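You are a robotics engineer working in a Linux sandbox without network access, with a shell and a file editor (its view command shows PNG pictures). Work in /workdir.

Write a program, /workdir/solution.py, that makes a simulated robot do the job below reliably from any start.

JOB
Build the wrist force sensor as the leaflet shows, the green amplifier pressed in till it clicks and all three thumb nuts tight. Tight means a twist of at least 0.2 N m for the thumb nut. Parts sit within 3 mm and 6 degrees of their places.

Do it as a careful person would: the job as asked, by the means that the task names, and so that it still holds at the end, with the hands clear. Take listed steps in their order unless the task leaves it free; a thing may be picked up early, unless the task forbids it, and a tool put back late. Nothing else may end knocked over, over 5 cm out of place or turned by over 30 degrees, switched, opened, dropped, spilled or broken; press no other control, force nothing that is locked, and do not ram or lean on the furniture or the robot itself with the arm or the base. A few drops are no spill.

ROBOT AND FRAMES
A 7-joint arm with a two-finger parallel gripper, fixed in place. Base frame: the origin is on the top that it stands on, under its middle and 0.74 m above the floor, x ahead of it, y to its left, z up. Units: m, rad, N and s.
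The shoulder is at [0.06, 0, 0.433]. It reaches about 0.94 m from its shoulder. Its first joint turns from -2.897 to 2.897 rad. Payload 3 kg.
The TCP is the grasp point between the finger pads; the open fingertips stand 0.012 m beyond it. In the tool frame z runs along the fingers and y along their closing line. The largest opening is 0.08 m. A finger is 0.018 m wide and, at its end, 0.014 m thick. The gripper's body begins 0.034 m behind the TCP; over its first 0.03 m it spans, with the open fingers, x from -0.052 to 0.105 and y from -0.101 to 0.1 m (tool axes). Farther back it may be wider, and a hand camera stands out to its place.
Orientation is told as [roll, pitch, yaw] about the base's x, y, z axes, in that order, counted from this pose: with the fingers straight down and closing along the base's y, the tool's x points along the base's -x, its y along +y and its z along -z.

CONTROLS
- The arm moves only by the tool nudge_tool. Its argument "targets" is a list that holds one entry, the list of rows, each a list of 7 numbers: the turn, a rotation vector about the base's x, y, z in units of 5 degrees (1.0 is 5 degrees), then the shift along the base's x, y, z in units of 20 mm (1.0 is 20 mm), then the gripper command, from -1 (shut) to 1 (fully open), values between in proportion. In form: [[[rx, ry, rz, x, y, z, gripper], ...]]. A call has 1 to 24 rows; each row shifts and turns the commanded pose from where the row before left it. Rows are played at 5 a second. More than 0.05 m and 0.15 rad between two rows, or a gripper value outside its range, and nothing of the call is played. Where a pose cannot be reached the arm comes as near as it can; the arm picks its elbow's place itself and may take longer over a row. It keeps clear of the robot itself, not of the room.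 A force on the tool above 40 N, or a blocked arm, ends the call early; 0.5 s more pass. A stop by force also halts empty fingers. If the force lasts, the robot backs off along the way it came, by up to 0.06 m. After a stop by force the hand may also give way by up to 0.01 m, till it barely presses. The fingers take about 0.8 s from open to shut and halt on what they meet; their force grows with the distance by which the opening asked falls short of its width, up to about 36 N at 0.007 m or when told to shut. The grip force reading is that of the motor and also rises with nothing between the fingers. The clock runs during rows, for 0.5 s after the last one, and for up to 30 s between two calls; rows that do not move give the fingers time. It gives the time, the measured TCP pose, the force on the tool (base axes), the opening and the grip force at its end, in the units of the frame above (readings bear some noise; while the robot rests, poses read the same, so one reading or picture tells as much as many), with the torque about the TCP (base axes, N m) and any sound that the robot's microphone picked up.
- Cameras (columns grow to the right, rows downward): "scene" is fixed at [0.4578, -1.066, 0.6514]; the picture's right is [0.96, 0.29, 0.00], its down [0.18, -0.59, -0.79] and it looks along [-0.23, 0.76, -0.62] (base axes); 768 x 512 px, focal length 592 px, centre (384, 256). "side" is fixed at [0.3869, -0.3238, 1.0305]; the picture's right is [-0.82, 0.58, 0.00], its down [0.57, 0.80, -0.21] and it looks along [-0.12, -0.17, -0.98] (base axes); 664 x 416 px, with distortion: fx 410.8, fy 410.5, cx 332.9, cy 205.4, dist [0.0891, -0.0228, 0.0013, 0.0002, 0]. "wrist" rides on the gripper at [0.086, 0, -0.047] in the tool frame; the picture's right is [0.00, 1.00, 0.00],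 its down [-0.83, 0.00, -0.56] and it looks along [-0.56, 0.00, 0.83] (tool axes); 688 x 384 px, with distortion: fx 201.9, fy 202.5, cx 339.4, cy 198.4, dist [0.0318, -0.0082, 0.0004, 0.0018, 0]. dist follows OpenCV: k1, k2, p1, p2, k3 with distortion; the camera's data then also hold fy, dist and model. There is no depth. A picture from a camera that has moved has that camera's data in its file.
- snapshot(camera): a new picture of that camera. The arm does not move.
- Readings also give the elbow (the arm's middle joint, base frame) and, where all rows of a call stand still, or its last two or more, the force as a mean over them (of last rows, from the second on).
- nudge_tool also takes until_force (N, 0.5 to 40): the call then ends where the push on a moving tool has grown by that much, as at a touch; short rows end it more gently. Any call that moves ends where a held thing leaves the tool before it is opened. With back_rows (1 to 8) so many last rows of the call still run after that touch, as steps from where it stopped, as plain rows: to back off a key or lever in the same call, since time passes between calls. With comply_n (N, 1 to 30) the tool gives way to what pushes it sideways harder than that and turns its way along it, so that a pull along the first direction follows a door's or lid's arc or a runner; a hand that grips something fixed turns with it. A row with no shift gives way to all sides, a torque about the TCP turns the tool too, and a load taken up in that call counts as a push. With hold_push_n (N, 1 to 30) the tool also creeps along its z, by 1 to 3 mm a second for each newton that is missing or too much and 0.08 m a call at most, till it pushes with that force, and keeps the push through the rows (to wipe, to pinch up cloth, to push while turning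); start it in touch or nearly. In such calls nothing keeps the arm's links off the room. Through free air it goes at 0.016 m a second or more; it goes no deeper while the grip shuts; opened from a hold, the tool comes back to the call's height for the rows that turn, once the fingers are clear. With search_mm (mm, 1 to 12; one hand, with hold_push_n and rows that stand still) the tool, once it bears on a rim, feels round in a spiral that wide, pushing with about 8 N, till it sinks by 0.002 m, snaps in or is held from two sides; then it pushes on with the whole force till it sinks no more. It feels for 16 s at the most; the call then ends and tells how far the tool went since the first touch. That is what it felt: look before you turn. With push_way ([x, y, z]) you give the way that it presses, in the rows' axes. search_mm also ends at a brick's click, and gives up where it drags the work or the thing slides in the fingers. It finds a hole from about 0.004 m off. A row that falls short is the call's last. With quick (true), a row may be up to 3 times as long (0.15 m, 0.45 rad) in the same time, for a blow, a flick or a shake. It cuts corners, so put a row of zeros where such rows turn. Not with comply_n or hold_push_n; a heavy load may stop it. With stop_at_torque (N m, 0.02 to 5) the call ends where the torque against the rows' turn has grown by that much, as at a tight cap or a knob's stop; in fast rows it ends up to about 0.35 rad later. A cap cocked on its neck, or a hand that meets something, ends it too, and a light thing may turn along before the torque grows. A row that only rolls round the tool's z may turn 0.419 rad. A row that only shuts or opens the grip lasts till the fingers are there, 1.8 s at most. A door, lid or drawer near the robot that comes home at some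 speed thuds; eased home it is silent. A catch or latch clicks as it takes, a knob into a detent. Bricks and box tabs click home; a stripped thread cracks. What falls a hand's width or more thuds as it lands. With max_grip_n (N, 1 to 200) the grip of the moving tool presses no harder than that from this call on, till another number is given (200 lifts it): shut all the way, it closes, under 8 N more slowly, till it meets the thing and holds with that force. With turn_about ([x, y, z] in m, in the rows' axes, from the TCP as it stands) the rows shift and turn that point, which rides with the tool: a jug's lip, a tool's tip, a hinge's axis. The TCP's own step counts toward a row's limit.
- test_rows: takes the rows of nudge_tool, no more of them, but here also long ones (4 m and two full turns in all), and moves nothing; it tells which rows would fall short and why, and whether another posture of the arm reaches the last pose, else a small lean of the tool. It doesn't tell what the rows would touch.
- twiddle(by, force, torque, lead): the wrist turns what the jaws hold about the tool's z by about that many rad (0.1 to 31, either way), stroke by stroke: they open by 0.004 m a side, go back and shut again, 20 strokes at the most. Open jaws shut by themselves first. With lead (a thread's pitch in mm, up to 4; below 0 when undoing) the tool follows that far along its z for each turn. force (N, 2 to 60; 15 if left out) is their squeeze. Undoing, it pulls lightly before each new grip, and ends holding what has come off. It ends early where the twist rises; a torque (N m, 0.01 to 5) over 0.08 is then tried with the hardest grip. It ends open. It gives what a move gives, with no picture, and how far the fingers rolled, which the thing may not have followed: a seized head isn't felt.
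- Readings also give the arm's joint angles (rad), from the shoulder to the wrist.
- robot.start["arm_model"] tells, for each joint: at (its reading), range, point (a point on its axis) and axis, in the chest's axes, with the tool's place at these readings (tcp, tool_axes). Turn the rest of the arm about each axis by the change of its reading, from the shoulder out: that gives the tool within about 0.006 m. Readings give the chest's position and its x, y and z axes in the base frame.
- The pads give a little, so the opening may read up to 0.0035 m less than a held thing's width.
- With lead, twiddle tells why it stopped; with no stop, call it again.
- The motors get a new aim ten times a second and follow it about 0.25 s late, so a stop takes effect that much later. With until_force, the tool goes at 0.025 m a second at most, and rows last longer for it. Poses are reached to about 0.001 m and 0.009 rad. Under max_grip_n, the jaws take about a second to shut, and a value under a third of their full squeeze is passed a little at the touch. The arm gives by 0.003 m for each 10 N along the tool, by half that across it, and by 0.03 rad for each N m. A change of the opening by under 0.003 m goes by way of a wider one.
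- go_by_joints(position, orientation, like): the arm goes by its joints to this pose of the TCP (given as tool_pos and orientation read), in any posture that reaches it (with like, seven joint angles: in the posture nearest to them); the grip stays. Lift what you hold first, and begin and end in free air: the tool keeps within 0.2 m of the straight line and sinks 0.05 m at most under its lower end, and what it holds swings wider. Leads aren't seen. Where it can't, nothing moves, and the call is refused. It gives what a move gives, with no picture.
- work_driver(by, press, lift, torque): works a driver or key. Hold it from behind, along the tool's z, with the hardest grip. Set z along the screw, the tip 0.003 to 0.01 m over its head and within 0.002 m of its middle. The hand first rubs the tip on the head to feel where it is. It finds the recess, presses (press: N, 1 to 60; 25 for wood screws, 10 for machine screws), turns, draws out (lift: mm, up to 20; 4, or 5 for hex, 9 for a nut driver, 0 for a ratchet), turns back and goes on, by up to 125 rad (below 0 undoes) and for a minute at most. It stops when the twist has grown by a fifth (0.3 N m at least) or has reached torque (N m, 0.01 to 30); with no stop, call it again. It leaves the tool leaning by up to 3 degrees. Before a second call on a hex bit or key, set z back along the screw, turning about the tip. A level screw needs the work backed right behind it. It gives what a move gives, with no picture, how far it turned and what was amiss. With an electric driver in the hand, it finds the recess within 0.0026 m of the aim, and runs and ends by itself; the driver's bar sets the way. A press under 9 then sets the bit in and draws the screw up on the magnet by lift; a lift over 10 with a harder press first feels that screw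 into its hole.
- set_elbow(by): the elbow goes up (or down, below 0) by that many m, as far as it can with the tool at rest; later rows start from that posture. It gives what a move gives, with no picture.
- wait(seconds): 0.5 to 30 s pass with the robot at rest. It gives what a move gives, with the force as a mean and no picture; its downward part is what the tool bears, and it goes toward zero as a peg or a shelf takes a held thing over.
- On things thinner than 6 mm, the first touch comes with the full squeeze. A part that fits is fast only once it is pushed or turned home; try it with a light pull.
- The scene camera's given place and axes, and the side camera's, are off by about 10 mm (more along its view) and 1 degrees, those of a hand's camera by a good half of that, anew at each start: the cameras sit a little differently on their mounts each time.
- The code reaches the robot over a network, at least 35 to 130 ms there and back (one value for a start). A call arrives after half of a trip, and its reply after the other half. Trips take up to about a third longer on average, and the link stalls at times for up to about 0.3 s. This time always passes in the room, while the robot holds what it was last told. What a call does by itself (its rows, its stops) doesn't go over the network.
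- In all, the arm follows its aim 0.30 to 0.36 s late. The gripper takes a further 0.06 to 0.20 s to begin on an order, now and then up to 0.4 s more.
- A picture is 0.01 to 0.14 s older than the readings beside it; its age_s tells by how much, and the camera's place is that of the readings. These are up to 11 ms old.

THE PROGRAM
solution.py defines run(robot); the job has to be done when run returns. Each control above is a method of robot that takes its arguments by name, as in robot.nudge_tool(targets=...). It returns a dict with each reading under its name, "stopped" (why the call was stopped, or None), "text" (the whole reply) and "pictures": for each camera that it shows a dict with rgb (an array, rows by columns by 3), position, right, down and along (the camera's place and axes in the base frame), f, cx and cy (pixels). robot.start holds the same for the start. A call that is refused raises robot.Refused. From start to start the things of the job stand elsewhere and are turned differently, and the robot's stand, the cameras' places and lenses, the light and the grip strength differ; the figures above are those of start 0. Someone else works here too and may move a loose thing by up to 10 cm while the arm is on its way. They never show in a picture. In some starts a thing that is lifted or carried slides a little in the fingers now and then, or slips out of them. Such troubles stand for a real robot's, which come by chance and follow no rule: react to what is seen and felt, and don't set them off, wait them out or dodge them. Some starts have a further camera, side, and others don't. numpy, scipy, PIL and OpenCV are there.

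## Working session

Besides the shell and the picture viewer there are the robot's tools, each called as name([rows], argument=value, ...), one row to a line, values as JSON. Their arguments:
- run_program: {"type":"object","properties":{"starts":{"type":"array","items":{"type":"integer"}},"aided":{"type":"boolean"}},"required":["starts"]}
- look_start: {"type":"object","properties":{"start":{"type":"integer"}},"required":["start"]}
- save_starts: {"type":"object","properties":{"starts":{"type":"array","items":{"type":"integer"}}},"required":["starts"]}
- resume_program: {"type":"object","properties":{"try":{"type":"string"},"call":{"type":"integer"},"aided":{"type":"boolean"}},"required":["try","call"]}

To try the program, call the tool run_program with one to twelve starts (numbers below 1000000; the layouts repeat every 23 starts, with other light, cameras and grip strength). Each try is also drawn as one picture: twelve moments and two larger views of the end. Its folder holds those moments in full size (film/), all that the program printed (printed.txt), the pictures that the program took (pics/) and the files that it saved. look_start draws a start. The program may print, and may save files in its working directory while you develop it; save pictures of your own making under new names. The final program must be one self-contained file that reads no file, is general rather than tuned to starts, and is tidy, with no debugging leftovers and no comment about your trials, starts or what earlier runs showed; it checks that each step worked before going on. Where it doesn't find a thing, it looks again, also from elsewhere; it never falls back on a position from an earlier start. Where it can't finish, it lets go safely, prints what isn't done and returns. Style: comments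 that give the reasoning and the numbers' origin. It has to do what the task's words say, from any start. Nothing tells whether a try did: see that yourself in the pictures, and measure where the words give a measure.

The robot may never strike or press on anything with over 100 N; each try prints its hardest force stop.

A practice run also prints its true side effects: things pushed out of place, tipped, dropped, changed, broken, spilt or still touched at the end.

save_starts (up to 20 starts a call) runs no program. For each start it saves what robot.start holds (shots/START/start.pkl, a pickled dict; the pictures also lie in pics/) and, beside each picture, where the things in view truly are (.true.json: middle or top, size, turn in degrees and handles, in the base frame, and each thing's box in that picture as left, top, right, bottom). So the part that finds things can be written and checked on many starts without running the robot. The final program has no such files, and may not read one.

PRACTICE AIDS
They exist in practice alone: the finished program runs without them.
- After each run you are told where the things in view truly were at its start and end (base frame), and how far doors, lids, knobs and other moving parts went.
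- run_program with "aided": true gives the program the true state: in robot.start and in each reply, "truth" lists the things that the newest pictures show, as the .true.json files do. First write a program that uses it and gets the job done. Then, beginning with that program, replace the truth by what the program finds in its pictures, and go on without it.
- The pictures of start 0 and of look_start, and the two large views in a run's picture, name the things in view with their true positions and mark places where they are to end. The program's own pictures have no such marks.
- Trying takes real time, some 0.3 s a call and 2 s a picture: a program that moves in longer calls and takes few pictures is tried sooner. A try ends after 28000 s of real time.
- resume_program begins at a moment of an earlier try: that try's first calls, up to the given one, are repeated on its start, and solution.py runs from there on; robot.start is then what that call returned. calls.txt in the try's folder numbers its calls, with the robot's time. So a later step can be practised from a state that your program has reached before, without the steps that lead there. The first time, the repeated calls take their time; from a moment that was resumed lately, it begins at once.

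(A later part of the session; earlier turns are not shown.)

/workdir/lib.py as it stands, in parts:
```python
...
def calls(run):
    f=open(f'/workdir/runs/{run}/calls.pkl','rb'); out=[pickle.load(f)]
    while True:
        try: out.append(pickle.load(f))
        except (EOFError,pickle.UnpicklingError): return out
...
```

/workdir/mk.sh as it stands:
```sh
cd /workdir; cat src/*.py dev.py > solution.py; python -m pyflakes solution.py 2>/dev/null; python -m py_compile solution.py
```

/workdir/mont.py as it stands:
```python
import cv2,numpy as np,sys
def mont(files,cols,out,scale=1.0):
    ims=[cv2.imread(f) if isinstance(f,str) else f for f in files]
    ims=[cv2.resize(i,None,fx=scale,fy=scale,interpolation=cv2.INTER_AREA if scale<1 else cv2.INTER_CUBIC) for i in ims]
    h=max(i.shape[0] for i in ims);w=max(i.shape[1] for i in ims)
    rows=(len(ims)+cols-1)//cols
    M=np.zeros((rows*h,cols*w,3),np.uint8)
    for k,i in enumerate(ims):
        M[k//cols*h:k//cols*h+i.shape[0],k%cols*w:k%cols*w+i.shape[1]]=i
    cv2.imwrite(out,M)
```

```bash
cd /workdir; cat src/60_plan.py src/70_build.py dev.py lib.py
```

```text
# ---------------------------------------------------------------- choosing a grasp

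@dataclass
class Grasp:
    tcp: np.ndarray
    yaw: float
    lean: float
    opening: float
    side: int                  # the ring is taken by its wall: on which side of the TCP its centre lies
    cost: float = 0.0
    joints: np.ndarray = None

    @property
    def axes(self):
        return attitude(self.yaw, self.lean)

    @property
    def hover(self):
        """Where the hand comes in from, along the fingers, and takes its close look."""
        return self.tcp - self.axes[:, 2] * (HOVER_Z - self.tcp[2] if self.lean == 0 else 0.09)


def grasps(part, lean):
    """Every way of taking the part with this lean."""
    kind = part.kind
    yaws = np.arange(0, 360, 15) * DEG
    if kind is AMPLIFIER:
        yaws = part.yaw + np.arange(0, 360, 90) * DEG
    if kind is PLATE:   # so that the fingers end up at least 20 degrees from every stud
        yaws = part.yaw + np.add.outer(np.arange(0, 360, 60), (-10, 0, 10)).ravel() * DEG
    # The point 7 mm behind the fingertips goes on the part's axis; their lowest corner sets the height.
    height = kind.grip + 7 * MM * np.cos(lean) + 9 * MM * abs(np.sin(lean))
    for yaw in yaws:
        axes = attitude(yaw, lean)
        for side in (1, -1) if kind is RING else (0,):
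            tcp = point(part.xy, height) - (TIP - 7 * MM) * axes[:, 2] - side * RING_WALL * axes[:, 1]
            for slack in (5 * MM, 2.5 * MM):
                yield Grasp(tcp, yaw, lean, kind.width + 2 * slack, side, cost=0.3 * (slack < 3 * MM))


def rate(bench, part, grasp):
    """Adds the cost of tight quarters to the grasp. Tells whether the hand fits in at all."""
    way = np.linspace(grasp.tcp, grasp.hover, 7)[[0, 1, 2, 4, 6], None]
    fingers, body, camera = ((piece @ grasp.axes.T + way).reshape(-1, 3)
                             for piece in (finger_points(grasp.opening), HAND_BODY, HAND_CAMERA))
    bulk = np.concatenate([body, camera])
    room = min(stand_distance(body).min() - KEEP_OFF, stand_distance(camera).min() - 4 * MM, bulk[:, 2].min())
    if room > 2 * MM:
        room = min(room, bench.clearance(fingers, part), bench.clearance(bulk) - 2 * MM)
    grasp.cost += max(0, 1 - room / (10 * MM)) * 3 + 30 * bench.intrusion(bulk)
    return room > 1.5 * MM


def plan_grasp(bench, arm, part, leans=np.array([0, -15, 15, -25, 30, 40, 50]) * DEG):
    """The roomiest grasp within reach, or None. The hand leans only where it does not fit upright."""
    for lean in leans:
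        fitting = [grasp for grasp in grasps(part, lean) if rate(bench, part, grasp)]
        # Of grasps that are much alike, that one wins which needs the least way and turn.
        for grasp in fitting:
            grasp.cost += (0.1 * abs(wrap(grasp.yaw - yaw_and_lean(arm.aim_axes)[0]))
                           + 0.4 * (apart(grasp.hover, arm.aim) > 0.02))
        for grasp in sorted(fitting, key=lambda grasp: grasp.cost)[:16]:
            grasp.joints = arm.kinematics.posture((grasp.hover, grasp.tcp), grasp.axes)
            if grasp.joints is not None:
                return grasp
    return None


# ---------------------------------------------------------------- the work

SURVEY_Z = 0.31   # clears the leaflet, the tallest thing on the bench
TOUCH = 5         # N; a guarded move ends at this push, well above the 0.5 N of noise


@dataclass
class Held:
    """A part in the fingers: its foot's middle from the TCP, and its yaw, both counted from the hand's yaw."""
    kind: Kind
    offset: np.ndarray
    yaw: float
    width: float


def spun(yaw):
    return Rotation.from_euler("z", yaw).as_matrix()


class Builder:
    def __init__(self, robot):
        self.robot = robot
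        self.arm = Arm(robot)
        self.mount = np.zeros(6)
        self.bench = None

    def look(self):
        """A picture from the hand. It may be older than the pose given with it, so the arm rests first."""
        arm = self.arm
        arm.call("wait", seconds=0.5)
        picture = self.robot.snapshot(camera="wrist")["pictures"]["wrist"]
        return View(picture, self.mount, arm.at + arm.axes @ (11 * MM, 0, TIP + 2 * MM))

    def go(self, p, yaw, *later):
        """Takes the upright hand to p, in a posture that also reaches the later places."""
        axes = attitude(yaw)
        joints = self.arm.kinematics.posture((p, *later), axes)
        return joints is not None and self.arm.travel(p, axes, joints)

    def look_round(self, xy, z, asides):
        """Four views, a quarter turn apart, each from a little to one side."""
        views = []
        bearing = polar(xy)[1]
        turns = np.array([-90, 0, 90, 180]) * DEG
        for turn, aside in zip(turns if self.arm.joints[6] > -0.8 else turns[::-1], asides):
            place = gate(point(xy + aside * heading(bearing + turn + 90 * DEG), z))
            if self.go(point(place, z), bearing + turn):
                views.append(self.look())
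        return views

    def survey(self):
        arm = self.arm
        arm.move(point(arm.aim, max(arm.aim[2], SURVEY_Z)))
        guesses = [g for name, picture in self.robot.start["pictures"].items() if name != "wrist"
                   for g in flange_guesses(View(picture))]
        guess = max(guesses, key=lambda g: g[0])[1]
        high = self.look_round(guess, SURVEY_Z, [0.08] * 4)
        centre, _, _ = calibrate(high, guess)
        low = self.look_round(centre, HOVER_Z + 10 * MM, [0.04, -0.04] * 2)
        centre, yaw, self.mount = calibrate(high + low, centre)
        P('RES flange', np.round(centre * 1000, 2), np.degrees(yaw), np.round(self.mount * 1000, 1))  #DEV
        self.bench = Bench(centre, yaw)
        for view in high + low:
            self.bench.notice(view)
        self.bench.map_clutter(high + low)
        P('RES parts', [(p.kind.name[-4:], np.round(p.xy * 1000).tolist()) for p in self.bench.parts])  #DEV

    def fetch(self, kind):
        arm, bench = self.arm, self.bench
        part = None
        for _ in range(12):
            options = [p for p in bench.parts if p.kind is kind]
            if not options:
                self.look_round(bench.centre, SURVEY_Z, [0.08])
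                for view in self.look_round(bench.centre, SURVEY_Z, [0.08] * 4):
                    bench.notice(view)
                continue
            measured = part in options
            if not measured:
                part = min(options, key=lambda p: apart(p.xy, bench.centre))
            grasp = plan_grasp(bench, arm, part)
            P('RES plan', kind.name, np.round(part.xy * 1000, 1), np.degrees(part.yaw), grasp and (np.degrees([grasp.yaw, grasp.lean]).round(), grasp.opening, round(grasp.cost, 2), grasp.joints.round(1)))  #DEV
            if grasp is None:
                raise Trouble("no grasp")
            there = (np.linalg.norm(grasp.hover - arm.aim) < 0.012 and abs(wrap(grasp.yaw - yaw_and_lean(arm.aim_axes)[0])) < 5 * DEG)
            if measured and there:
                held = self.take(part, grasp)
                if held:
                    return held
                part = None
                continue
            arm.jaw = grasp.opening / 0.04 - 1
            arm.set_jaw(grasp.opening)
            if not arm.travel(grasp.hover, grasp.axes, grasp.joints):
                raise Trouble("no way")
            view = self.look()
            bench.notice(view)
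            near = [p for p in bench.parts if p.kind is kind and apart(p.xy, part.xy) < 0.02]
            part = near[0] if near else None
            if part and not measure(view, part):
                bench.parts.remove(part)
        raise Trouble("cannot take")

    def take(self, part, grasp):
        arm, kind = self.arm, part.kind
        arm.set_jaw(grasp.opening)
        arm.move(grasp.hover, grasp.axes)
        if arm.move(grasp.tcp, step=0.005, until_force=TOUCH):
            turn = spun(yaw_and_lean(arm.axes)[0])
            offset = turn.T @ (point(part.xy, 0) - arm.at)
            P('RES take', np.round(offset * 1000, 2))  #DEV
            self.look()  #DEV
            arm.set_jaw(0)
            offset = turn.T @ (point(part.xy, 0) - arm.at)
            P('RES took', np.round(offset * 1000, 2), arm.width, arm.force)  #DEV
            offset[1] = grasp.side * RING_WALL
            if abs(arm.width - kind.width + 1 * MM) < 2.5 * MM:
                held = Held(kind, offset, part.yaw - yaw_and_lean(arm.axes)[0], arm.width)
                self.bench.parts.remove(part)
                arm.shift(4 * MM * UP, step=0.002)
                arm.move(grasp.hover, step=0.015)
                self.look()  #DEV
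                return held
            arm.set_jaw(grasp.opening)
        arm.move(grasp.hover)
        return None

    def place(self, held, xy, yaws):
        arm, kind = self.arm, held.kind
        now = yaw_and_lean(arm.aim_axes)[0] - polar(arm.aim)[1]
        for yaw in sorted(yaws, key=lambda yaw: abs(wrap(yaw - polar(xy)[1] - 45 * DEG))):
            seat = point(xy, kind.seat) - spun(yaw) @ held.offset
            if self.go(point(seat, TRAVEL_Z), yaw, seat):
                break
        else:
            raise Trouble("no way to place")
        self.look()  #DEV
        entry = seat + (kind.entry - kind.seat + 2.5 * MM) * UP
        arm.move(entry, step=0.005, until_force=TOUCH)
        arm.settle(entry)
        P('RES entry', kind.name, np.round((arm.at - seat) * 1000, 2))  #DEV
        self.look()  #DEV
        for _ in range(3):
            arm.move(point(arm.aim, seat[2] - 3 * MM), step=0.002, until_force=TOUCH)
            P('RES down', np.round((arm.at - seat) * 1000, 2), arm.force, arm.reading['torque'], arm.heard)  #DEV
            if arm.at[2] - seat[2] < 1.5 * MM or kind is NUT:
                break
        self.look()  #DEV
        if kind is NUT:
            for _ in range(4):
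                arm.call("twiddle", by=20.0, force=15, torque=0.35, lead=1.25)
                P('RES twiddle', np.round((arm.at - seat) * 1000, 2), arm.reading['stopped'], arm.reading['text'].split('\n')[0])  #DEV
                if arm.reading['stopped']: break
            arm.aim, arm.aim_axes = arm.at, arm.axes
        arm.set_jaw(kind.width + 6 * MM)
        arm.move(point(arm.aim, TRAVEL_Z), step=0.015)
        self.bench.built += tubes(kind, xy, kind.seat)
        self.look()  #DEV

    def build(self):
        self.survey()
        bench = self.bench
        halves = np.array([0, np.pi])
        self.place(self.fetch(AMPLIFIER), bench.centre, bench.yaw + halves)
        for kind in (CELL, CAP):
            for i in range(3):
                self.place(self.fetch(kind), bench.pocket(i), bench.yaw + THIRDS[i] + 60 * DEG + halves)
        held = self.fetch(RING)
        self.place(held, bench.centre, bench.yaw + np.add.outer(THIRDS, np.array([-28, 28]) * DEG).ravel() + np.sign(held.offset[1]) * 90 * DEG)
        held = self.fetch(PLATE)
        self.place(held, bench.centre, bench.yaw + THIRDS - held.yaw)
        for kind in (BUSH, NUT):
            for i in range(3):
                self.place(self.fetch(kind), bench.stud(i), bench.yaw + THIRDS[i] + halves)


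def run(robot):
    robot = _Rec(robot)  #DEV
    try:
        Builder(robot).build()
    except Trouble as trouble:
        print("Not done:", trouble)


# ---- DEV
import pickle as _pk, time as _time
_OUT = open('out.txt', 'w')
def P(*x): print(*x, file=_OUT, flush=True)
_STD = ('time','tool_pos','orientation','ft_force','torque','gripper_width','finger_force','joint angles','elbow','chest position','chest axes',"joints allow a turn about the tool's z of",'stops so far','mean force')
class _Rec:
    def __init__(s, robot): s._r = robot; s.start = robot.start; s.Refused = robot.Refused; s.log = []; s.f = open('calls.pkl', 'wb'); _pk.dump(robot.start, s.f); s.n = 0
    def __getattr__(s, name):
        fn = getattr(s._r, name)
        def call(**kw):
            s.n += 1
            try: r = fn(**kw)
            except s.Refused as e:
                P(' #%d' % s.n, name, 'REFUSED', e); _pk.dump((name, kw, e.args), s.f); raise
            _pk.dump((name, kw, r), s.f); s.f.flush()
            if 'tool_pos' in r:
                ex = [l for l in r['text'].split('\n') if l.split(':')[0] not in _STD and 'changed by as much' not in l]
                P(' #%d' % s.n, name[:5], r['time'], np.round(np.array(r['tool_pos']) * 1000, 1).tolist(), np.round(np.degrees(r['orientation']), 1).tolist(), 'F', r.get('mean force', r['ft_force']), 'w', round(r['gripper_width'] * 1000, 1), 'q', np.round(r['joint angles'], 1).tolist(), 'STOP' if r['stopped'] else '', *ex)
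            elif name != 'snapshot': P(' #%d' % s.n, name, r['text'])
            else: P(' #%d' % s.n, 'snap', kw['camera'])
            return r
        return call
import glob,pickle,json,time,sys
exec(''.join(open(f).read() for f in sorted(glob.glob('/workdir/src/*.py'))))
from mont import mont
P=print
def start(i): return pickle.load(open(f'/workdir/shots/{i}/start.pkl','rb'))
def calls(run):
    f=open(f'/workdir/runs/{run}/calls.pkl','rb'); out=[pickle.load(f)]
    while True:
        try: out.append(pickle.load(f))
        except (EOFError,pickle.UnpicklingError): return out
def bgr(v): return np.ascontiguousarray(v.rgb[:,:,::-1]).astype(np.uint8)
FLT={i:(0.235,-0.395) for i in range(23)}; FLT.update({2:(.395,.235),19:(.395,.235),18:(.345,.285),6:(.395,.185),4:(.355,-.285),9:(.355,-.285),21:(.355,-.285)})
def snaps(run):
    out=[]; last=None
    for c in calls(run)[1:]:
        if c[0]=='snapshot': out.append((c[2]['pictures'][c[1]['camera']],last,c[2].get('truth')))
        elif isinstance(c[2],dict) and 'tool_pos' in c[2]: last=c[2]
    return out
```

View /workdir/start0/pics/000_scene.png

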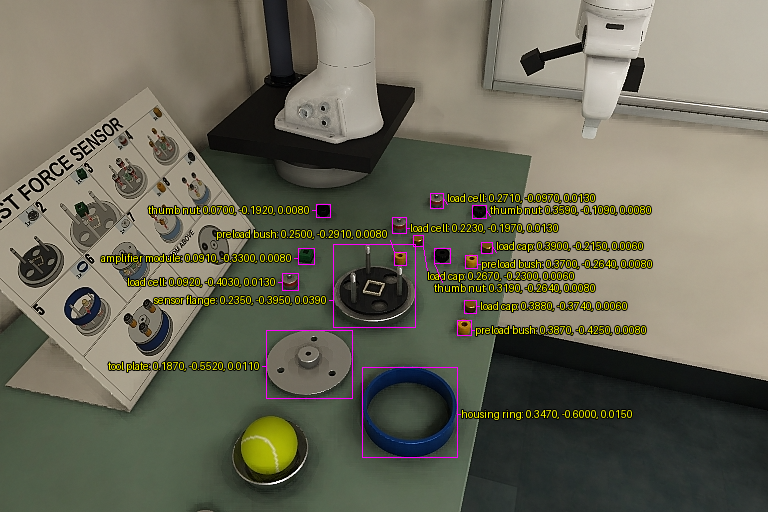

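```bash
cd /workdir; ls runs; sh mk.sh; cat runs/013_start8/out.txt | cut -c1-260 | tail -40; ls v | head -80
```

```text
003_start1
004_start0
005_start0
006_start0
007_start0
008_start0
009_start19
010_start19
011_start8
012_start1
012_start14
012_start19
012_start21
012_start4
012_start6
013_start8
RES entry amplifier [-0.1  -0.65  6.7 ]
 #68 wait 105.7 [234.2, -395.4, 48.9] [-0.1, -0.2, -179.7] F [-0.01, 0.13, 0.25] w 0.0 q [-1.1, 0.6, -0.0, 2.5, 0.3, 0.0, 1.7] 
 #69 snap wrist
 #70 nudge 107.6 [234.8, -395.9, 39.9] [-0.1, -0.3, -179.8] F [2.7, 0.0, 2.1] w 0.0 q [-1.1, 0.7, -0.0, 2.5, 0.4, 0.0, 1.7] 
RES down [ 0.5  -1.15 -2.3 ] [2.7 0.  2.1] [0.05, 0.13, -0.08] heard: thud
 #71 wait 108.7 [234.7, -395.9, 39.8] [-0.2, -0.4, -179.9] F [2.49, -0.36, 1.93] w 0.0 q [-1.1, 0.7, -0.0, 2.5, 0.4, 0.0, 1.7] 
 #72 snap wrist
 #73 nudge 110.6 [234.7, -395.7, 39.3] [0.1, -0.3, -180.0] F [1.95, -0.3, 2.07] w 26.8 q [-1.1, 0.7, -0.0, 2.5, 0.4, 0.0, 1.7] 
 #74 nudge 112.8 [235.4, -395.5, 136.1] [0.3, -0.1, -179.9] F [0.1, -0.1, 0.6] w 26.8 q [-0.9, 0.4, -0.2, 2.6, 0.3, 0.2, 1.8] 
 #75 wait 113.9 [235.3, -395.5, 135.8] [0.2, -0.1, -179.9] F [0.03, -0.01, 0.12] w 26.8 q [-0.9, 0.4, -0.2, 2.6, 0.3, 0.2, 1.8] 
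 #76 snap wrist
RES plan load cell [ 189.2 -227.4] 0.0 (array([165.,   0.]), np.float64(0.018000000000000002), np.float64(0.43), array([-0.9,  0.5,  0.1,  2.6,  2.3, -0.1,  0.3]))
 #77 nudge 115.8 [235.3, -395.5, 135.8] [0.2, -0.1, -179.9] F [0.18, 0.07, 0.02] w 18.1 q [-0.9, 0.4, -0.2, 2.6, 0.3, 0.2, 1.8] 
 #78 go_by 117.5 [235.7, -364.2, 135.2] [0.0, -0.1, 175.3] F [0.5, -0.9, -0.3] w 18.1 q [-0.5, 0.4, -0.5, 2.6, 0.8, 0.3, 1.5] 
 #79 go_by 120.5 [235.4, -334.6, 134.9] [0.0, 0.0, 168.9] F [0.0, -0.4, 0.0] w 18.1 q [-1.6, 0.6, 0.7, 2.3, 2.3, -0.5, -0.0] 
 #80 go_by 121.7 [232.4, -304.2, 135.0] [0.0, 0.1, 165.0] F [-0.3, -0.9, 0.5] w 18.1 q [-1.4, 0.5, 0.5, 2.3, 2.4, -0.4, -0.0] 
 #81 nudge 123.3 [188.3, -228.7, 94.9] [0.0, 0.2, 164.9] F [-0.3, -0.2, 0.7] w 18.1 q [-1.0, 0.5, 0.1, 2.6, 2.4, -0.1, 0.2] 
 #82 wait 124.4 [188.4, -228.7, 94.8] [0.0, 0.0, 165.0] F [-0.23, 0.09, 0.04] w 18.1 q [-1.0, 0.5, 0.1, 2.6, 2.4, -0.1, 0.2] 
 #83 snap wrist
RES plan load cell [ 189.2 -227.1] -1.1034765745125397e-32 (array([165.,   0.]), np.float64(0.018000000000000002), np.float64(0.0), array([-0.9,  0.5,  0.1,  2.6,  2.3, -0.1,  0.3]))
 #84 nudge 126.1 [188.4, -228.7, 94.8] [0.0, 0.0, 165.0] F [0.09, 0.27, -0.19] w 18.1 q [-1.0, 0.5, 0.1, 2.6, 2.4, -0.1, 0.2] 
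 #85 nudge 127.0 [188.8, -227.4, 94.9] [0.0, 0.0, 165.0] F [0.0, -0.8, 0.6] w 18.1 q [-1.0, 0.5, 0.1, 2.6, 2.4, -0.1, 0.2] 
 #86 nudge 130.4 [189.1, -228.7, 29.8] [0.0, 0.0, 165.0] F [0.3, 0.5, -0.7] w 18.1 q [-0.7, 0.7, -0.1, 2.5, 2.5, 0.1, 0.1] 
 #87 nudge 131.5 [189.1, -226.2, 31.0] [0.0, 0.0, 165.0] F [0.7, 0.5, 0.5] w 18.1 q [-0.7, 0.7, -0.1, 2.5, 2.5, 0.1, 0.1] 
 #88 nudge 132.6 [189.2, -226.5, 29.8] [0.0, 0.0, 165.0] F [-0.1, -0.4, 0.5] w 18.1 q [-0.7, 0.7, -0.1, 2.5, 2.5, 0.1, 0.1] 
 #89 nudge 133.8 [189.7, -227.3, 29.8] [0.0, 0.0, 165.0] F [-0.5, -0.7, -0.6] w 18.1 q [-0.7, 0.7, -0.1, 2.5, 2.5, 0.1, 0.1] 
 #90 nudge 134.9 [188.8, -227.7, 29.7] [0.0, 0.0, 165.0] F [-0.1, -0.5, -0.1] w 18.1 q [-0.7, 0.7, -0.1, 2.5, 2.5, 0.1, 0.1] 
 #91 nudge 136.1 [189.6, -227.4, 29.6] [0.0, 0.0, 165.0] F [0.6, -0.7, -0.1] w 18.1 q [-0.7, 0.7, -0.1, 2.5, 2.5, 0.1, 0.1] 
RES take [  0.43  -0.17 -29.6 ]
 #92 wait 137.2 [189.6, -227.4, 29.6] [0.0, 0.0, 165.0] F [0.25, 0.17, -0.07] w 18.1 q [-0.7, 0.7, -0.1, 2.5, 2.5, 0.1, 0.1] 
 #93 snap wrist
 #94 nudge 138.7 [189.1, -226.8, 30.6] [-0.1, 0.0, 165.0] F [-0.16, 0.67, 2.79] w 6.7 q [-0.7, 0.7, -0.1, 2.5, 2.5, 0.1, 0.1] 
RES took [ -0.21   0.28 -30.6 ] 0.0067 [-0.16  0.67  2.79]
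 #95 nudge 139.9 [190.0, -227.5, 33.7] [0.0, 0.1, 165.0] F [-0.5, 0.8, -0.3] w 6.8 q [-0.7, 0.7, -0.1, 2.5, 2.4, 0.1, 0.2] 
 #96 nudge 141.6 [190.6, -228.1, 95.0] [0.0, 0.0, 165.0] F [-0.3, -0.2, 0.4] w 6.8 q [-1.0, 0.5, 0.1, 2.6, 2.4, -0.1, 0.2] 
 #97 wait 142.8 [190.6, -228.1, 94.8] [0.0, 0.0, 165.0] F [-0.21, 0.09, -0.43] w 6.8 q [-1.0, 0.5, 0.1, 2.6, 2.4, -0.1, 0.2] 
 #98 snap wrist
 #99 nudge 144.6 [232.1, -303.8, 136.6] [0.0, 0.1, 164.9] F [0.0, -0.9, -0.2] w 6.8 q [-1.5, 0.5, 0.6, 2.4, 2.4, -0.4, 0.0] 
 #100 go_by_joints REFUSED it found no way there; nothing moved
 #101 go_by_joints REFUSED it found no way there; nothing moved
a.png
b.png
c.png
lay.png
```

run_program(starts=[31])

```text
start 31: the program ran to its end; ended at 1353 s after 536 calls; force stops 0; side effects: none; picture: runs/014_start31/film.png
truly, at the start (base frame, m): load cell middle [0.189, -0.227, 0.013], turned 10.0 degrees; load cap middle [0.343, -0.336, 0.006], turned 36.0 degrees; preload bush middle [0.122, -0.249, 0.008], turned 135.0 degrees; load cell middle [0.384, -0.245, 0.013], turned -2.0 degrees; load cap middle [0.345, -0.457, 0.006], turned -8.0 degrees; preload bush middle [0.417, -0.377, 0.008], turned -147.0 degrees; load cell middle [0.334, -0.169, 0.013], turned 34.0 degrees; load cap middle [0.294, -0.099, 0.006], turned -67.0 degrees; preload bush middle [0.141, -0.331, 0.008], turned 163.0 degrees; housing ring middle [0.346, -0.572, 0.015], turned 86.0 degrees; tool plate middle [0.115, -0.56, 0.011], turned -34.0 degrees; amplifier module middle [0.251, -0.561, 0.008], turned 89.0 degrees; thumb nut middle [0.39, -0.307, 0.008], turned -112.0 degrees; thumb nut middle [0.355, -0.399, 0.008], turned 16.0 degrees; thumb nut middle [0.378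, -0.022, 0.008], turned -123.0 degrees; sensor flange middle [0.235, -0.395, 0.039], turned 90.0 degrees
truly, at the end (base frame, m): load cell middle [0.254, -0.362, 0.028], turned 77.0 degrees; load cap middle [0.254, -0.362, 0.04], turned 111.0 degrees; preload bush middle [0.216, -0.43, 0.061], turned -95.0 degrees; load cell middle [0.198, -0.394, 0.028], turned -62.0 degrees; load cap middle [0.197, -0.394, 0.04], turned -99.0 degrees; preload bush middle [0.216, -0.357, 0.06], turned 152.0 degrees; load cell middle [0.254, -0.427, 0.028], turned -21.0 degrees; load cap middle [0.254, -0.427, 0.04], turned -129.0 degrees; preload bush middle [0.279, -0.394, 0.061], turned -120.0 degrees; housing ring middle [0.236, -0.393, 0.031], turned 143.0 degrees; tool plate middle [0.235, -0.395, 0.057], turned -30.0 degrees; amplifier module middle [0.236, -0.394, 0.03], turned -90.0 degrees; thumb nut middle [0.215, -0.358, 0.076], turned -5.0 degrees; thumb nut middle [0.278, -0.394, 0.076], turned 126.0 degrees; thumb nut middle [0.215, -0.43, 0.076], turned 26.0 degrees; sensor flange middle [0.236, -0.394, 0.039], turned 90.0 degrees
```

View /workdir/runs/014_start31/film.png

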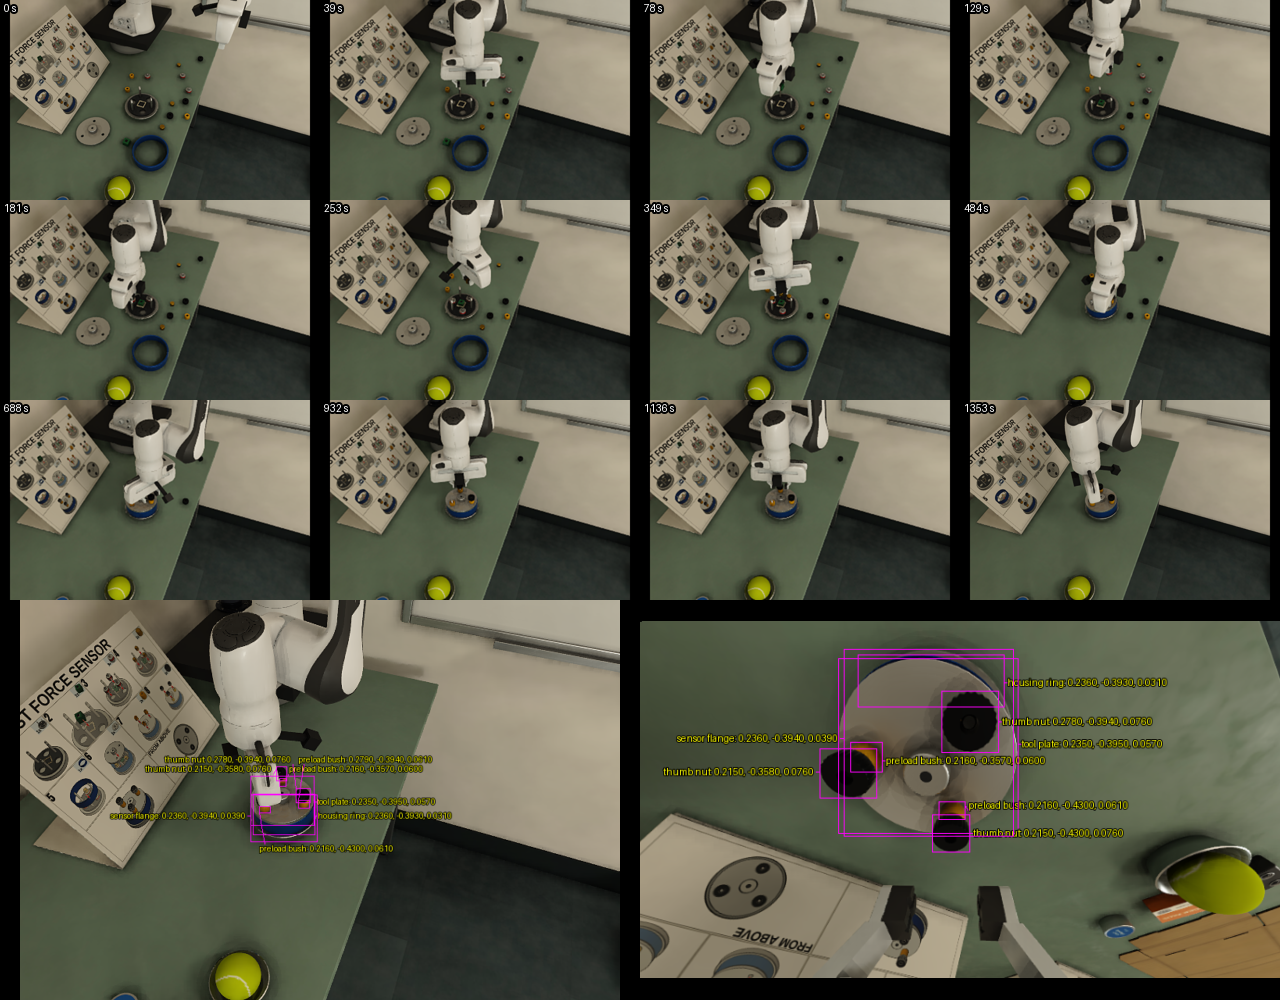

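```bash
cd /workdir; grep RES runs/014_start31/out.txt | cut -c1-330; cat runs/014_start31/printed.txt; ls runs/014_start31 runs/014_start31/film
```

```text
RES flange [ 235.66 -394.34] 0.15495186709814382 [  5.7  -7.1   0.4 -11.9  -7.2  -4.4]
RES parts [('late', [114.0, -562.0]), ('fier', [252.0, -561.0]), ('ring', [347.0, -572.0]), ('cell', [336.0, -168.0]), (' cap', [296.0, -96.0]), (' nut', [390.0, -307.0]), (' nut', [355.0, -398.0]), ('cell', [386.0, -244.0]), ('bush', [419.0, -378.0]), (' cap', [344.0, -336.0]), ('bush', [141.0, -331.0]), ('cell', [190.0, -227.0
RES plan amplifier [ 252.2 -560.8] 0.0 (array([180.,   0.]), np.float64(0.031), np.float64(0.44), array([-1.2,  0.6, -0. ,  2. , -0. ,  0.5,  1.9]))
RES plan amplifier [ 251.2 -560.9] 89.60409921310303 (array([180.,   0.]), np.float64(0.031), np.float64(0.0), array([-1.2,  0.6, -0. ,  2. , -0. ,  0.5,  1.9]))
RES take [  0.36   0.18 -19.2 ]
RES took [  0.16   0.38 -19.1 ] 0.0212 [ 0.18  0.15 -0.23]
RES entry amplifier [-0.3   0.04  5.8 ]
RES down [-0.5  -0.26  3.4 ] [-3.1 -3.4 -1.9] [-0.03, -0.16, -0.04] heard: snap
RES down [-0.5  -0.26  3.4 ] [-2.7 -2.8  0.5] [-0.02, 0.0, -0.01] heard: snap
RES down [-0.6  -0.26  3.4 ] [-3.  -1.7  1.2] [-0.05, -0.12, -0.01] heard: snap
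RES plan load cell [ 189.9 -226.5] 0.0 (array([345.,   0.]), np.float64(0.018000000000000002), np.float64(0.43), array([-0.8,  0.4, -0.4,  2.7, -2.4, -0.2,  1.5]))
RES plan load cell [ 189.2 -227. ] 0.0 (array([345.,   0.]), np.float64(0.018000000000000002), np.float64(0.0), array([-0.8,  0.4, -0.4,  2.7, -2.4, -0.2,  1.5]))
RES take [  0.58   0.05 -30.2 ]
RES took [  0.41   0.31 -30.9 ] 0.0065 [-0.07  0.19  0.94]
RES entry load cell [-0.17 -0.26  7.9 ]
RES down [ 0.03 -0.56  1.4 ] [ 0.8 -0.1  1. ] [0.01, -0.01, 0.0] heard: snap
RES plan load cell [ 386.4 -243.9] 0.0 (array([60.,  0.]), np.float64(0.018000000000000002), np.float64(0.4), array([-0.6,  0.3,  0. ,  2.7,  0. ,  0.2, -1.7]))
RES plan load cell [ 384.9 -244.8] 0.0 (array([60.,  0.]), np.float64(0.018000000000000002), np.float64(0.0), array([-0.6,  0.3,  0. ,  2.7,  0. ,  0.2, -1.7]))
RES take [  0.53  -0.09 -30.1 ]
RES took [  0.48  -0.   -30.3 ] 0.0066 [ 0.18 -0.16  0.44]
RES entry load cell [-0.57  0.65  8.5 ]
RES down [0.43 0.15 0.1 ] [-0.3 -0.4  0.8] [0.0, 0.0, -0.02] heard: snap
RES plan load cell [ 334.6 -167.8] 0.0 (array([0., 0.]), np.float64(0.018000000000000002), np.float64(0.4), array([-0.5,  0.2,  0. ,  2.8,  0. ,  0.1, -0.5]))
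RES plan load cell [ 333.8 -168.6] 0.0 (array([0., 0.]), np.float64(0.018000000000000002), np.float64(0.0), array([-0.6,  0.2,  0. ,  2.8,  0. ,  0.1, -0.6]))
RES take [ -0.45   0.15 -29.6 ]
RES took [ -0.05  -0.05 -30.8 ] 0.0064 [-0.51  0.41  2.99]
RES entry load cell [-0.07 -0.05  8.  ]
RES down [ 0.23 -0.65  0.5 ] [ 1.3 -0.6  0.4] [0.0, 0.0, -0.01] heard: snap
RES plan load cap [ 342.8 -335.7] 0.0 (array([345.,   0.]), np.float64(0.028000000000000004), np.float64(0.48), array([-0.9,  0.4,  0. ,  2.6, -0. ,  0.2, -0.6]))
RES plan load cap [ 343.4 -335.8] 0.0 (array([345.,   0.]), np.float64(0.028000000000000004), np.float64(0.0), array([-0.9,  0.4,  0. ,  2.6, -0. ,  0.2, -0.6]))
RES take [  0.41  -0.37 -15.4 ]
RES took [  0.31  -0.39 -15.5 ] 0.0168 [-0.03 -0.01  0.02]
RES entry load cap [-0.01 -0.05  9.8 ]
RES down [-0.21  0.85  0.3 ] [0.5 0.4 0.5] [-0.01, 0.0, -0.01] heard: snap
RES plan load cap [ 345.9 -456.4] 0.0 (array([90.,  0.]), np.float64(0.028000000000000004), np.float64(0.45), array([-1. ,  0.5,  0. ,  2.2, -0. ,  0.4, -2.6]))
RES plan load cap [ 345.7 -457.1] 0.0 (array([90.,  0.]), np.float64(0.028000000000000004), np.float64(0.0), array([-1. ,  0.5,  0. ,  2.2, -0. ,  0.4, -2.6]))
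RES take [ -0.77  -0.51 -15.  ]
RES took [ -0.67  -0.41 -15.  ] 0.017 [ 0.05 -0.06 -0.15]
RES entry load cap [-0.13  0.44  9.3 ]
RES down [-0.53  0.04  0.5 ] [ 0.2 -0.3 -0.5] [0.01, 0.01, -0.01] heard: snap
RES plan load cap [294.7 -98.3] 0.0 (array([0., 0.]), np.float64(0.028000000000000004), np.float64(0.4), array([-0.6,  0.3,  0.4,  2.7,  2.4, -0.2, -2.6]))
RES plan load cap [295.1 -99.4] 6.658977545840754e-19 (array([0., 0.]), np.float64(0.028000000000000004), np.float64(0.0), array([-0.6,  0.3,  0.4,  2.7,  2.4, -0.2, -2.6]))
RES take [  0.39  -0.67 -15.3 ]
RES took [  0.49  -0.57 -15.4 ] 0.0165 [0.   0.15 0.22]
RES entry load cap [-0.1   0.28  9.1 ]
RES down [-0.1  -0.02  0.7 ] [-0.4  0.2  0.4] [-0.01, 0.0, 0.0] heard: snap
RES plan housing ring [ 347.2 -572.3] 0.0 (array([300.,   0.]), np.float64(0.0143), np.float64(0.4), array([-1.2,  0.7, -0. ,  1.8, -0. ,  0.6, -0.1]))
RES plan housing ring [ 346.9 -571.4] 0.0 (array([300.,   0.]), np.float64(0.0143), np.float64(0.0), array([-1.2,  0.7, -0. ,  1.8, -0. ,  0.6, -0.1]))
RES take [  0.47  56.89 -32.7 ]
RES took [  0.52  56.97 -32.9 ] 0.0048 [-0.11 -0.11  0.27]
RES entry housing ring [ 0.03 -0.4   8.9 ]
RES down [ 0.53 -0.4  -0.1 ] [-1.6 -1.7  2.5] [-0.03, -0.14, 0.03] heard: snap
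RES plan tool plate [ 113.9 -561.8] 0.0 (array([310.,   0.]), np.float64(0.0394), np.float64(0.48), array([-1.5,  0.6, -0. ,  2.1, -0. ,  0.4, -0.6]))
RES plan tool plate [ 115.  -559.6] 115.02487368545562 (array([305.,   0.]), np.float64(0.0394), np.float64(0.01), array([-1.5,  0.6,  0. ,  2.1, -0. ,  0.4, -0.5]))
RES take [ -0.06   0.27 -22.  ]
RES took [  0.05   0.07 -22.  ] 0.0283 [-0.25  0.14  0.42]
RES entry tool plate [ 0.17  0.5  34.3 ]
RES down [-0.83  0.    0.5 ] [ 0.1 -0.6 -1.6] [-0.02, 0.0, 0.01] heard: snap
RES plan preload bush [ 141.4 -330.6] 0.0 (array([285.,   0.]), np.float64(0.03), np.float64(1.5), array([-1.3,  0.2,  0. ,  2.8, -0. ,  0.1, -0. ]))
RES plan preload bush [ 142.2 -330.7] 1.916667809261216e-18 (array([285.,   0.]), np.float64(0.03), np.float64(1.2), array([-1.3,  0.2,  0. ,  2.8, -0. ,  0.1, -0. ]))
RES take [  0.05  -0.16 -16.5 ]
RES took [  0.15  -0.18 -16.5 ] 0.0186 [-0.2   0.16  0.15]
RES entry preload bush [-0.41 -0.17 28.4 ]
RES down [-0.71 -0.37  0.4 ] [0.4 0.  0.5] [-0.01, 0.02, -0.01] heard: snap
RES plan preload bush [ 419.3 -377.5] 0.0 (array([0., 0.]), np.float64(0.03), np.float64(0.4), array([-0.8,  0.5,  0. ,  2.3, -0. ,  0.4, -0.8]))
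RES plan preload bush [ 417.7 -376.7] 0.0 (array([0., 0.]), np.float64(0.03), np.float64(0.0), array([-0.8,  0.5,  0. ,  2.3, -0. ,  0.4, -0.8]))
RES take [ -0.58  -0.44 -16.3 ]
RES took [ -0.68  -0.44 -16.4 ] 0.0188 [0.03 0.13 0.01]
RES entry preload bush [ 0.2  -0.48 27.4 ]
RES down [-0.1  -0.58  0.4 ] [0.1 0.  0.7] [-0.03, 0.01, -0.02] heard: snap
RES plan preload bush [ 122.7 -247.5] 0.0 (array([300.,   0.]), np.float64(0.03), np.float64(0.4), array([-1.5,  0.3,  0.4,  2.7,  2.4, -0.2, -2.5]))
RES plan preload bush [ 122.9 -248.1] 0.0 (array([300.,   0.]), np.float64(0.03), np.float64(0.0), array([-1.5,  0.3,  0.4,  2.7,  2.4, -0.2, -2.5]))
RES take [  0.6   -0.36 -17.3 ]
RES took [  0.73  -0.32 -17.3 ] 0.018 [ 0.06 -0.24  0.34]
RES entry preload bush [-0.09  0.71 27.9 ]
RES down [-0.39  0.01  0.1 ] [0.1 0.5 1.3] [0.01, 0.05, 0.0] heard: snap
RES plan thumb nut [ 353.2 -396.4] 0.0 (array([135.,   0.]), np.float64(0.036000000000000004), np.float64(1.47), array([-0.9,  0.4,  0. ,  2.4, -0. ,  0.3, -3.3]))
RES plan thumb nut [ 356.1 -398.7] 0.0 (array([135.,   0.]), np.float64(0.036000000000000004), np.float64(0.0), array([-0.9,  0.4,  0. ,  2.4, -0. ,  0.3, -3.3]))
RES take [  0.15  -0.12 -16.  ]
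RES took [ -0.06  -0.05 -16.  ] 0.025 [-0.23  0.1   0.41]
RES entry thumb nut [-0.02 -0.27 12.6 ]
RES down [-0.52 -0.27  8.3 ] [-0.7  0.3 -0.1] [0.0, 0.0, 0.03] heard: snap
RES twiddle [-0.32 -0.37  4.1 ] None time: 688.3
RES twiddle [-0.32 -0.27  2.3 ] None time: 754.1
RES twiddle [-0.12 -0.07  0.2 ] None time: 816.1
RES twiddle [ 0.98 -0.07  0.8 ] None time: 884.0
RES plan thumb nut [ 387.7 -306.8] 0.0 (array([150.,   0.]), np.float64(0.036000000000000004), np.float64(0.41), array([-0.8,  0.4,  0. ,  2.5, -0. ,  0.2, -3.4]))
RES plan thumb nut [ 390.9 -307.6] 0.0 (array([150.,   0.]), np.float64(0.036000000000000004), np.float64(0.0), array([-0.7,  0.4,  0. ,  2.5, -0. ,  0.2, -3.4]))
RES take [  0.44   0.6  -17.3 ]
RES took [  0.49   0.51 -17.4 ] 0.0247 [-0.06  0.08  0.22]
RES entry thumb nut [ 0.28 -0.69 13.  ]
RES down [ 0.58 -0.09  8.1 ] [ 0.8 -1.2 -2.3] [-0.03, 0.04, 0.01] heard: snap
RES twiddle [ 0.88 -0.49  4.3 ] None time: 1000.3
RES twiddle [ 0.88 -0.49  0.3 ] None time: 1066.2
RES twiddle [ 0.98  0.01 -0.7 ] it turns too hard, or the strokes slip, at about 0.29 N m time: 1136.4
RES plan thumb nut [377.3 -20.9] 0.0 (array([0., 0.]), np.float64(0.036000000000000004), np.float64(3.15), array([-0.1,  0.2,  0. ,  2.8,  0. ,  0.1, -0.1]))
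RES plan thumb nut [377.9 -22. ] 0.0 (array([0., 0.]), np.float64(0.036000000000000004), np.float64(2.68), array([-0.1,  0.2,  0. ,  2.8,  0. ,  0.1, -0.1]))
RES take [ -0.25  -0.13 -16.6 ]
RES took [ -0.25  -0.33 -16.4 ] 0.0252 [ 0.03 -0.27  0.07]
RES entry thumb nut [-0.38  0.15 12.6 ]
RES down [ 0.22 -0.05  7.4 ] [-1.1  0.3  0.9] [-0.05, -0.01, -0.03] heard: snap
RES twiddle [ 0.72 -0.15  3.6 ] None time: 1243.8
RES twiddle [ 0.32 -0.05  1.8 ] None time: 1309.3
RES twiddle [0.32 0.35 1.1 ] the twist at the wrist rose to the torque asked for time: 1348.6
runs/014_start31:
calls.pkl
calls.txt
film
film.png
out.txt
pics
printed.txt
solution.py

runs/014_start31/film:
00_0s.png
01_39s.png
02_78s.png
03_129s.png
04_181s.png
05_253s.png
06_349s.png
07_484s.png
08_688s.png
09_932s.png
10_1136s.png
11_1353s.png
```

```bash
cd /workdir; cat > t13.py <<'E'
from lib import *
import sys
cs=calls(sys.argv[1])
for i,c in enumerate(cs[1:],1):
    if c[0]=='twiddle':
        print(i,c[1]); print('   ',[l for l in c[2]['text'].split('\n') if l.split(':')[0] not in ('joint angles','elbow','chest position','chest axes')], [k for k in c[2].keys()] if i<440 else '')
E
python t13.py 014_start31; grep -n "REFUSED\|STOP\|heard" runs/014_start31/out.txt | grep -v RES | cut -c1-400
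```

```text
459 {'by': 20.0, 'force': 15, 'torque': 0.35, 'lead': 1.25}
    ['time: 688.3', 'tool_pos: [0.2774, -0.3946, 0.0881]', 'orientation: [-0.004, 0.01, 2.622]', 'ft_force: [0.4, -0.4, -0.2]', 'mean force: [0.22, -0.13, 0.15]', 'torque: [0.0, 0.01, 0.02]', 'gripper_width: 0.0407', 'finger_force: 0.0', 'fingers rolled: 19.373', 'strokes: 7'] 
460 {'by': 20.0, 'force': 15, 'torque': 0.35, 'lead': 1.25}
    ['time: 754.1', 'tool_pos: [0.2774, -0.3945, 0.0863]', 'orientation: [0.002, 0.007, 2.616]', 'ft_force: [-0.2, -0.5, 0.3]', 'mean force: [-0.06, 0.07, -0.08]', 'torque: [0.01, 0.01, 0.03]', 'gripper_width: 0.0398', 'finger_force: 0.0', 'fingers rolled: 15.708', 'strokes: 6'] 
461 {'by': 20.0, 'force': 15, 'torque': 0.35, 'lead': 1.25}
    ['time: 816.1', 'tool_pos: [0.2776, -0.3943, 0.0842]', 'orientation: [0.007, -0.011, -2.543]', 'ft_force: [-0.9, 0.7, 1.3]', 'mean force: [0.06, 0.25, -0.15]', 'torque: [-0.02, -0.01, 0.01]', 'gripper_width: 0.0389', 'finger_force: 0.0', 'fingers rolled: 8.308', 'strokes: 6'] 
462 {'by': 20.0, 'force': 15, 'torque': 0.35, 'lead': 1.25}
    ['time: 884.0', 'tool_pos: [0.2787, -0.3943, 0.0848]', 'orientation: [0.009, 0.002, 2.691]', 'ft_force: [0.1, -0.4, -0.3]', 'mean force: [0.13, 0.53, 0.08]', 'torque: [0.03, 0.03, 0.01]', 'gripper_width: 0.0406', 'finger_force: 0.0', 'fingers rolled: 16.755', 'strokes: 6'] 
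496 {'by': 20.0, 'force': 15, 'torque': 0.35, 'lead': 1.25}
    ['time: 1000.3', 'tool_pos: [0.2152, -0.3581, 0.0897]', 'orientation: [-0.007, 0.014, 2.458]', 'ft_force: [-1.0, -0.8, -0.7]', 'mean force: [0.29, -0.19, 0.37]', 'torque: [0.0, 0.03, 0.0]', 'gripper_width: 0.0389', 'finger_force: 0.1', 'fingers rolled: 18.5', 'strokes: 7'] 
497 {'by': 20.0, 'force': 15, 'torque': 0.35, 'lead': 1.25}
    ['time: 1066.2', 'tool_pos: [0.2152, -0.3581, 0.0857]', 'orientation: [0.003, 0.011, 2.459]', 'ft_force: [0.3, 1.1, -0.5]', 'mean force: [-0.01, -0.16, 0.01]', 'torque: [-0.01, 0.0, 0.03]', 'gripper_width: 0.0389', 'finger_force: 0.1', 'fingers rolled: 15.708', 'strokes: 6'] 
498 {'by': 20.0, 'force': 15, 'torque': 0.35, 'lead': 1.25}
    ['time: 1136.4', 'tool_pos: [0.2153, -0.3576, 0.0847]', 'orientation: [0.002, -0.016, -1.272]', 'ft_force: [0.3, -0.6, -0.3]', 'mean force: [0.09, 0.05, -0.05]', 'torque: [-0.02, -0.03, -0.01]', 'gripper_width: 0.0396', 'finger_force: 0.0', 'fingers rolled: 9.564', 'strokes: 7', 'stopped: it turns too hard, or the strokes slip, at about 0.29 N m'] 
530 {'by': 20.0, 'force': 15, 'torque': 0.35, 'lead': 1.25}
    ['time: 1243.8', 'tool_pos: [0.2156, -0.4307, 0.088]', 'orientation: [-0.009, -0.005, 3.053]', 'ft_force: [0.1, -0.2, -0.8]', 'mean force: [-0.01, -0.12, 0.07]', 'torque: [0.03, -0.01, 0.02]', 'gripper_width: 0.0396', 'finger_force: 0.1', 'fingers rolled: 20.001', 'strokes: 7'] 
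531 {'by': 20.0, 'force': 15, 'torque': 0.35, 'lead': 1.25}
    ['time: 1309.3', 'tool_pos: [0.2152, -0.4306, 0.0862]', 'orientation: [-0.019, -0.016, 2.533]', 'ft_force: [0.2, -0.5, 0.4]', 'mean force: [0.26, 0.02, 0.04]', 'torque: [0.0, -0.03, 0.01]', 'gripper_width: 0.0406', 'finger_force: 0.0', 'fingers rolled: 16.232', 'strokes: 6'] 
532 {'by': 20.0, 'force': 15, 'torque': 0.35, 'lead': 1.25}
    ['time: 1348.6', 'tool_pos: [0.2152, -0.4302, 0.0855]', 'orientation: [-0.012, 0.011, -2.485]', 'ft_force: [0.6, 0.7, 0.2]', 'mean force: [-0.09, -0.06, 0.08]', 'torque: [-0.02, 0.02, 0.02]', 'gripper_width: 0.0401', 'finger_force: 0.1', 'fingers rolled: 4.957', 'strokes: 4', 'stopped: the twist at the wrist rose to the torque asked for'] 
66: #59 nudge 87.7 [235.0, -394.6, 44.5] [0.1, 0.0, -0.2] F [-3.1, -3.4, -1.9] w 20.7 q [-1.2, 0.7, 0.0, 2.5, -0.0, 0.0, -1.1] STOP heard: snap
68: #60 nudge 88.9 [235.0, -394.6, 44.5] [0.1, 0.0, -0.1] F [-2.7, -2.8, 0.5] w 20.7 q [-1.2, 0.7, 0.0, 2.5, -0.0, 0.0, -1.1] STOP
70: #61 nudge 90.1 [234.9, -394.6, 44.5] [0.0, -0.2, -0.2] F [-3.0, -1.7, 1.2] w 20.7 q [-1.2, 0.7, 0.0, 2.5, -0.0, 0.0, -1.1] STOP
114: #99 nudge 142.9 [254.4, -362.3, 48.3] [-0.1, 0.1, 59.8] F [0.8, -0.1, 1.0] w 6.5 q [-1.1, 0.6, -0.0, 2.5, -0.0, -0.0, -2.1] STOP
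153: #132 nudge 184.3 [197.6, -394.3, 46.4] [0.0, 0.1, 0.0] F [-0.3, -0.4, 0.8] w 6.6 q [-1.2, 0.6, -0.0, 2.5, -0.0, -0.0, -1.2] STOP
188: #161 nudge 220.7 [255.0, -427.9, 47.3] [0.1, -0.1, -60.1] F [1.3, -0.6, 0.4] w 6.6 q [-1.1, 0.7, 0.0, 2.4, 0.0, 0.1, -0.1] STOP
225: #192 nudge 262.6 [254.2, -360.8, 49.8] [-0.1, 0.1, 60.3] F [0.5, 0.4, 0.5] w 16.8 q [-1.1, 0.6, -0.0, 2.6, -0.0, -0.0, -2.1] STOP
264: #225 nudge 305.8 [197.8, -394.4, 49.5] [0.0, 0.2, 0.3] F [0.2, -0.3, -0.5] w 17.0 q [-1.2, 0.6, -0.0, 2.5, -0.0, -0.0, -1.2] STOP
306: #261 nudge 358.1 [254.4, -426.8, 50.1] [0.1, -0.2, -60.0] F [-0.4, 0.2, 0.4] w 16.2 q [-1.1, 0.7, 0.0, 2.4, 0.0, 0.1, -0.1] STOP
380: #323 nudge 440.4 [234.8, -394.3, 68.5] [0.1, -0.2, -49.7] F [0.1, -0.6, -1.6] w 28.3 q [-1.1, 0.6, 0.0, 2.5, 0.1, 0.0, -0.3] STOP
417: #354 nudge 481.1 [276.8, -394.6, 69.9] [0.1, 0.1, -0.1] F [0.4, 0.0, 0.5] w 18.4 q [-1.1, 0.6, 0.0, 2.5, 0.0, 0.1, -1.1] STOP
456: #387 nudge 523.2 [214.8, -359.2, 69.8] [0.0, 0.0, -60.0] F [0.1, 0.0, 0.7] w 18.8 q [-1.2, 0.5, -0.0, 2.6, -0.0, -0.0, -0.1] STOP
502: #427 nudge 580.2 [214.0, -431.4, 70.4] [-0.1, 0.0, 60.1] F [0.1, 0.5, 1.3] w 18.4 q [-1.2, 0.6, 0.0, 2.4, -0.0, 0.1, -2.2] STOP
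537: #456 nudge 618.7 [277.2, -394.5, 92.3] [0.0, -0.1, 0.3] F [-0.7, 0.3, -0.1] w 24.9 q [-1.1, 0.5, 0.0, 2.5, 0.0, 0.1, -1.1] STOP
584: #493 nudge 931.6 [214.9, -357.7, 93.5] [0.0, -0.2, -59.9] F [0.8, -1.2, -2.3] w 24.6 q [-1.2, 0.4, 0.0, 2.7, 0.0, 0.0, -0.1] STOP
592: #498 twidd 1136.4 [215.3, -357.6, 84.7] [0.1, -0.9, -72.9] F [0.09, 0.05, -0.05] w 39.6 q [-0.9, 0.5, -0.1, 2.6, 0.9, 0.0, -0.6] STOP fingers rolled: 9.564 strokes: 7 stopped: it turns too hard, or the strokes slip, at about 0.29 N m
627: #527 nudge 1174.1 [215.1, -430.6, 91.8] [-0.1, 0.0, 60.0] F [-1.1, 0.3, 0.9] w 25.2 q [-1.2, 0.5, 0.0, 2.5, -0.0, 0.2, -2.3] STOP
635: #532 twidd 1348.6 [215.2, -430.2, 85.5] [-0.7, 0.6, -142.4] F [-0.09, -0.06, 0.08] w 40.1 q [-0.6, 0.6, -0.4, 2.4, 0.9, 0.3, 0.6] STOP fingers rolled: 4.957 strokes: 4 stopped: the twist at the wrist rose to the torque asked for
```

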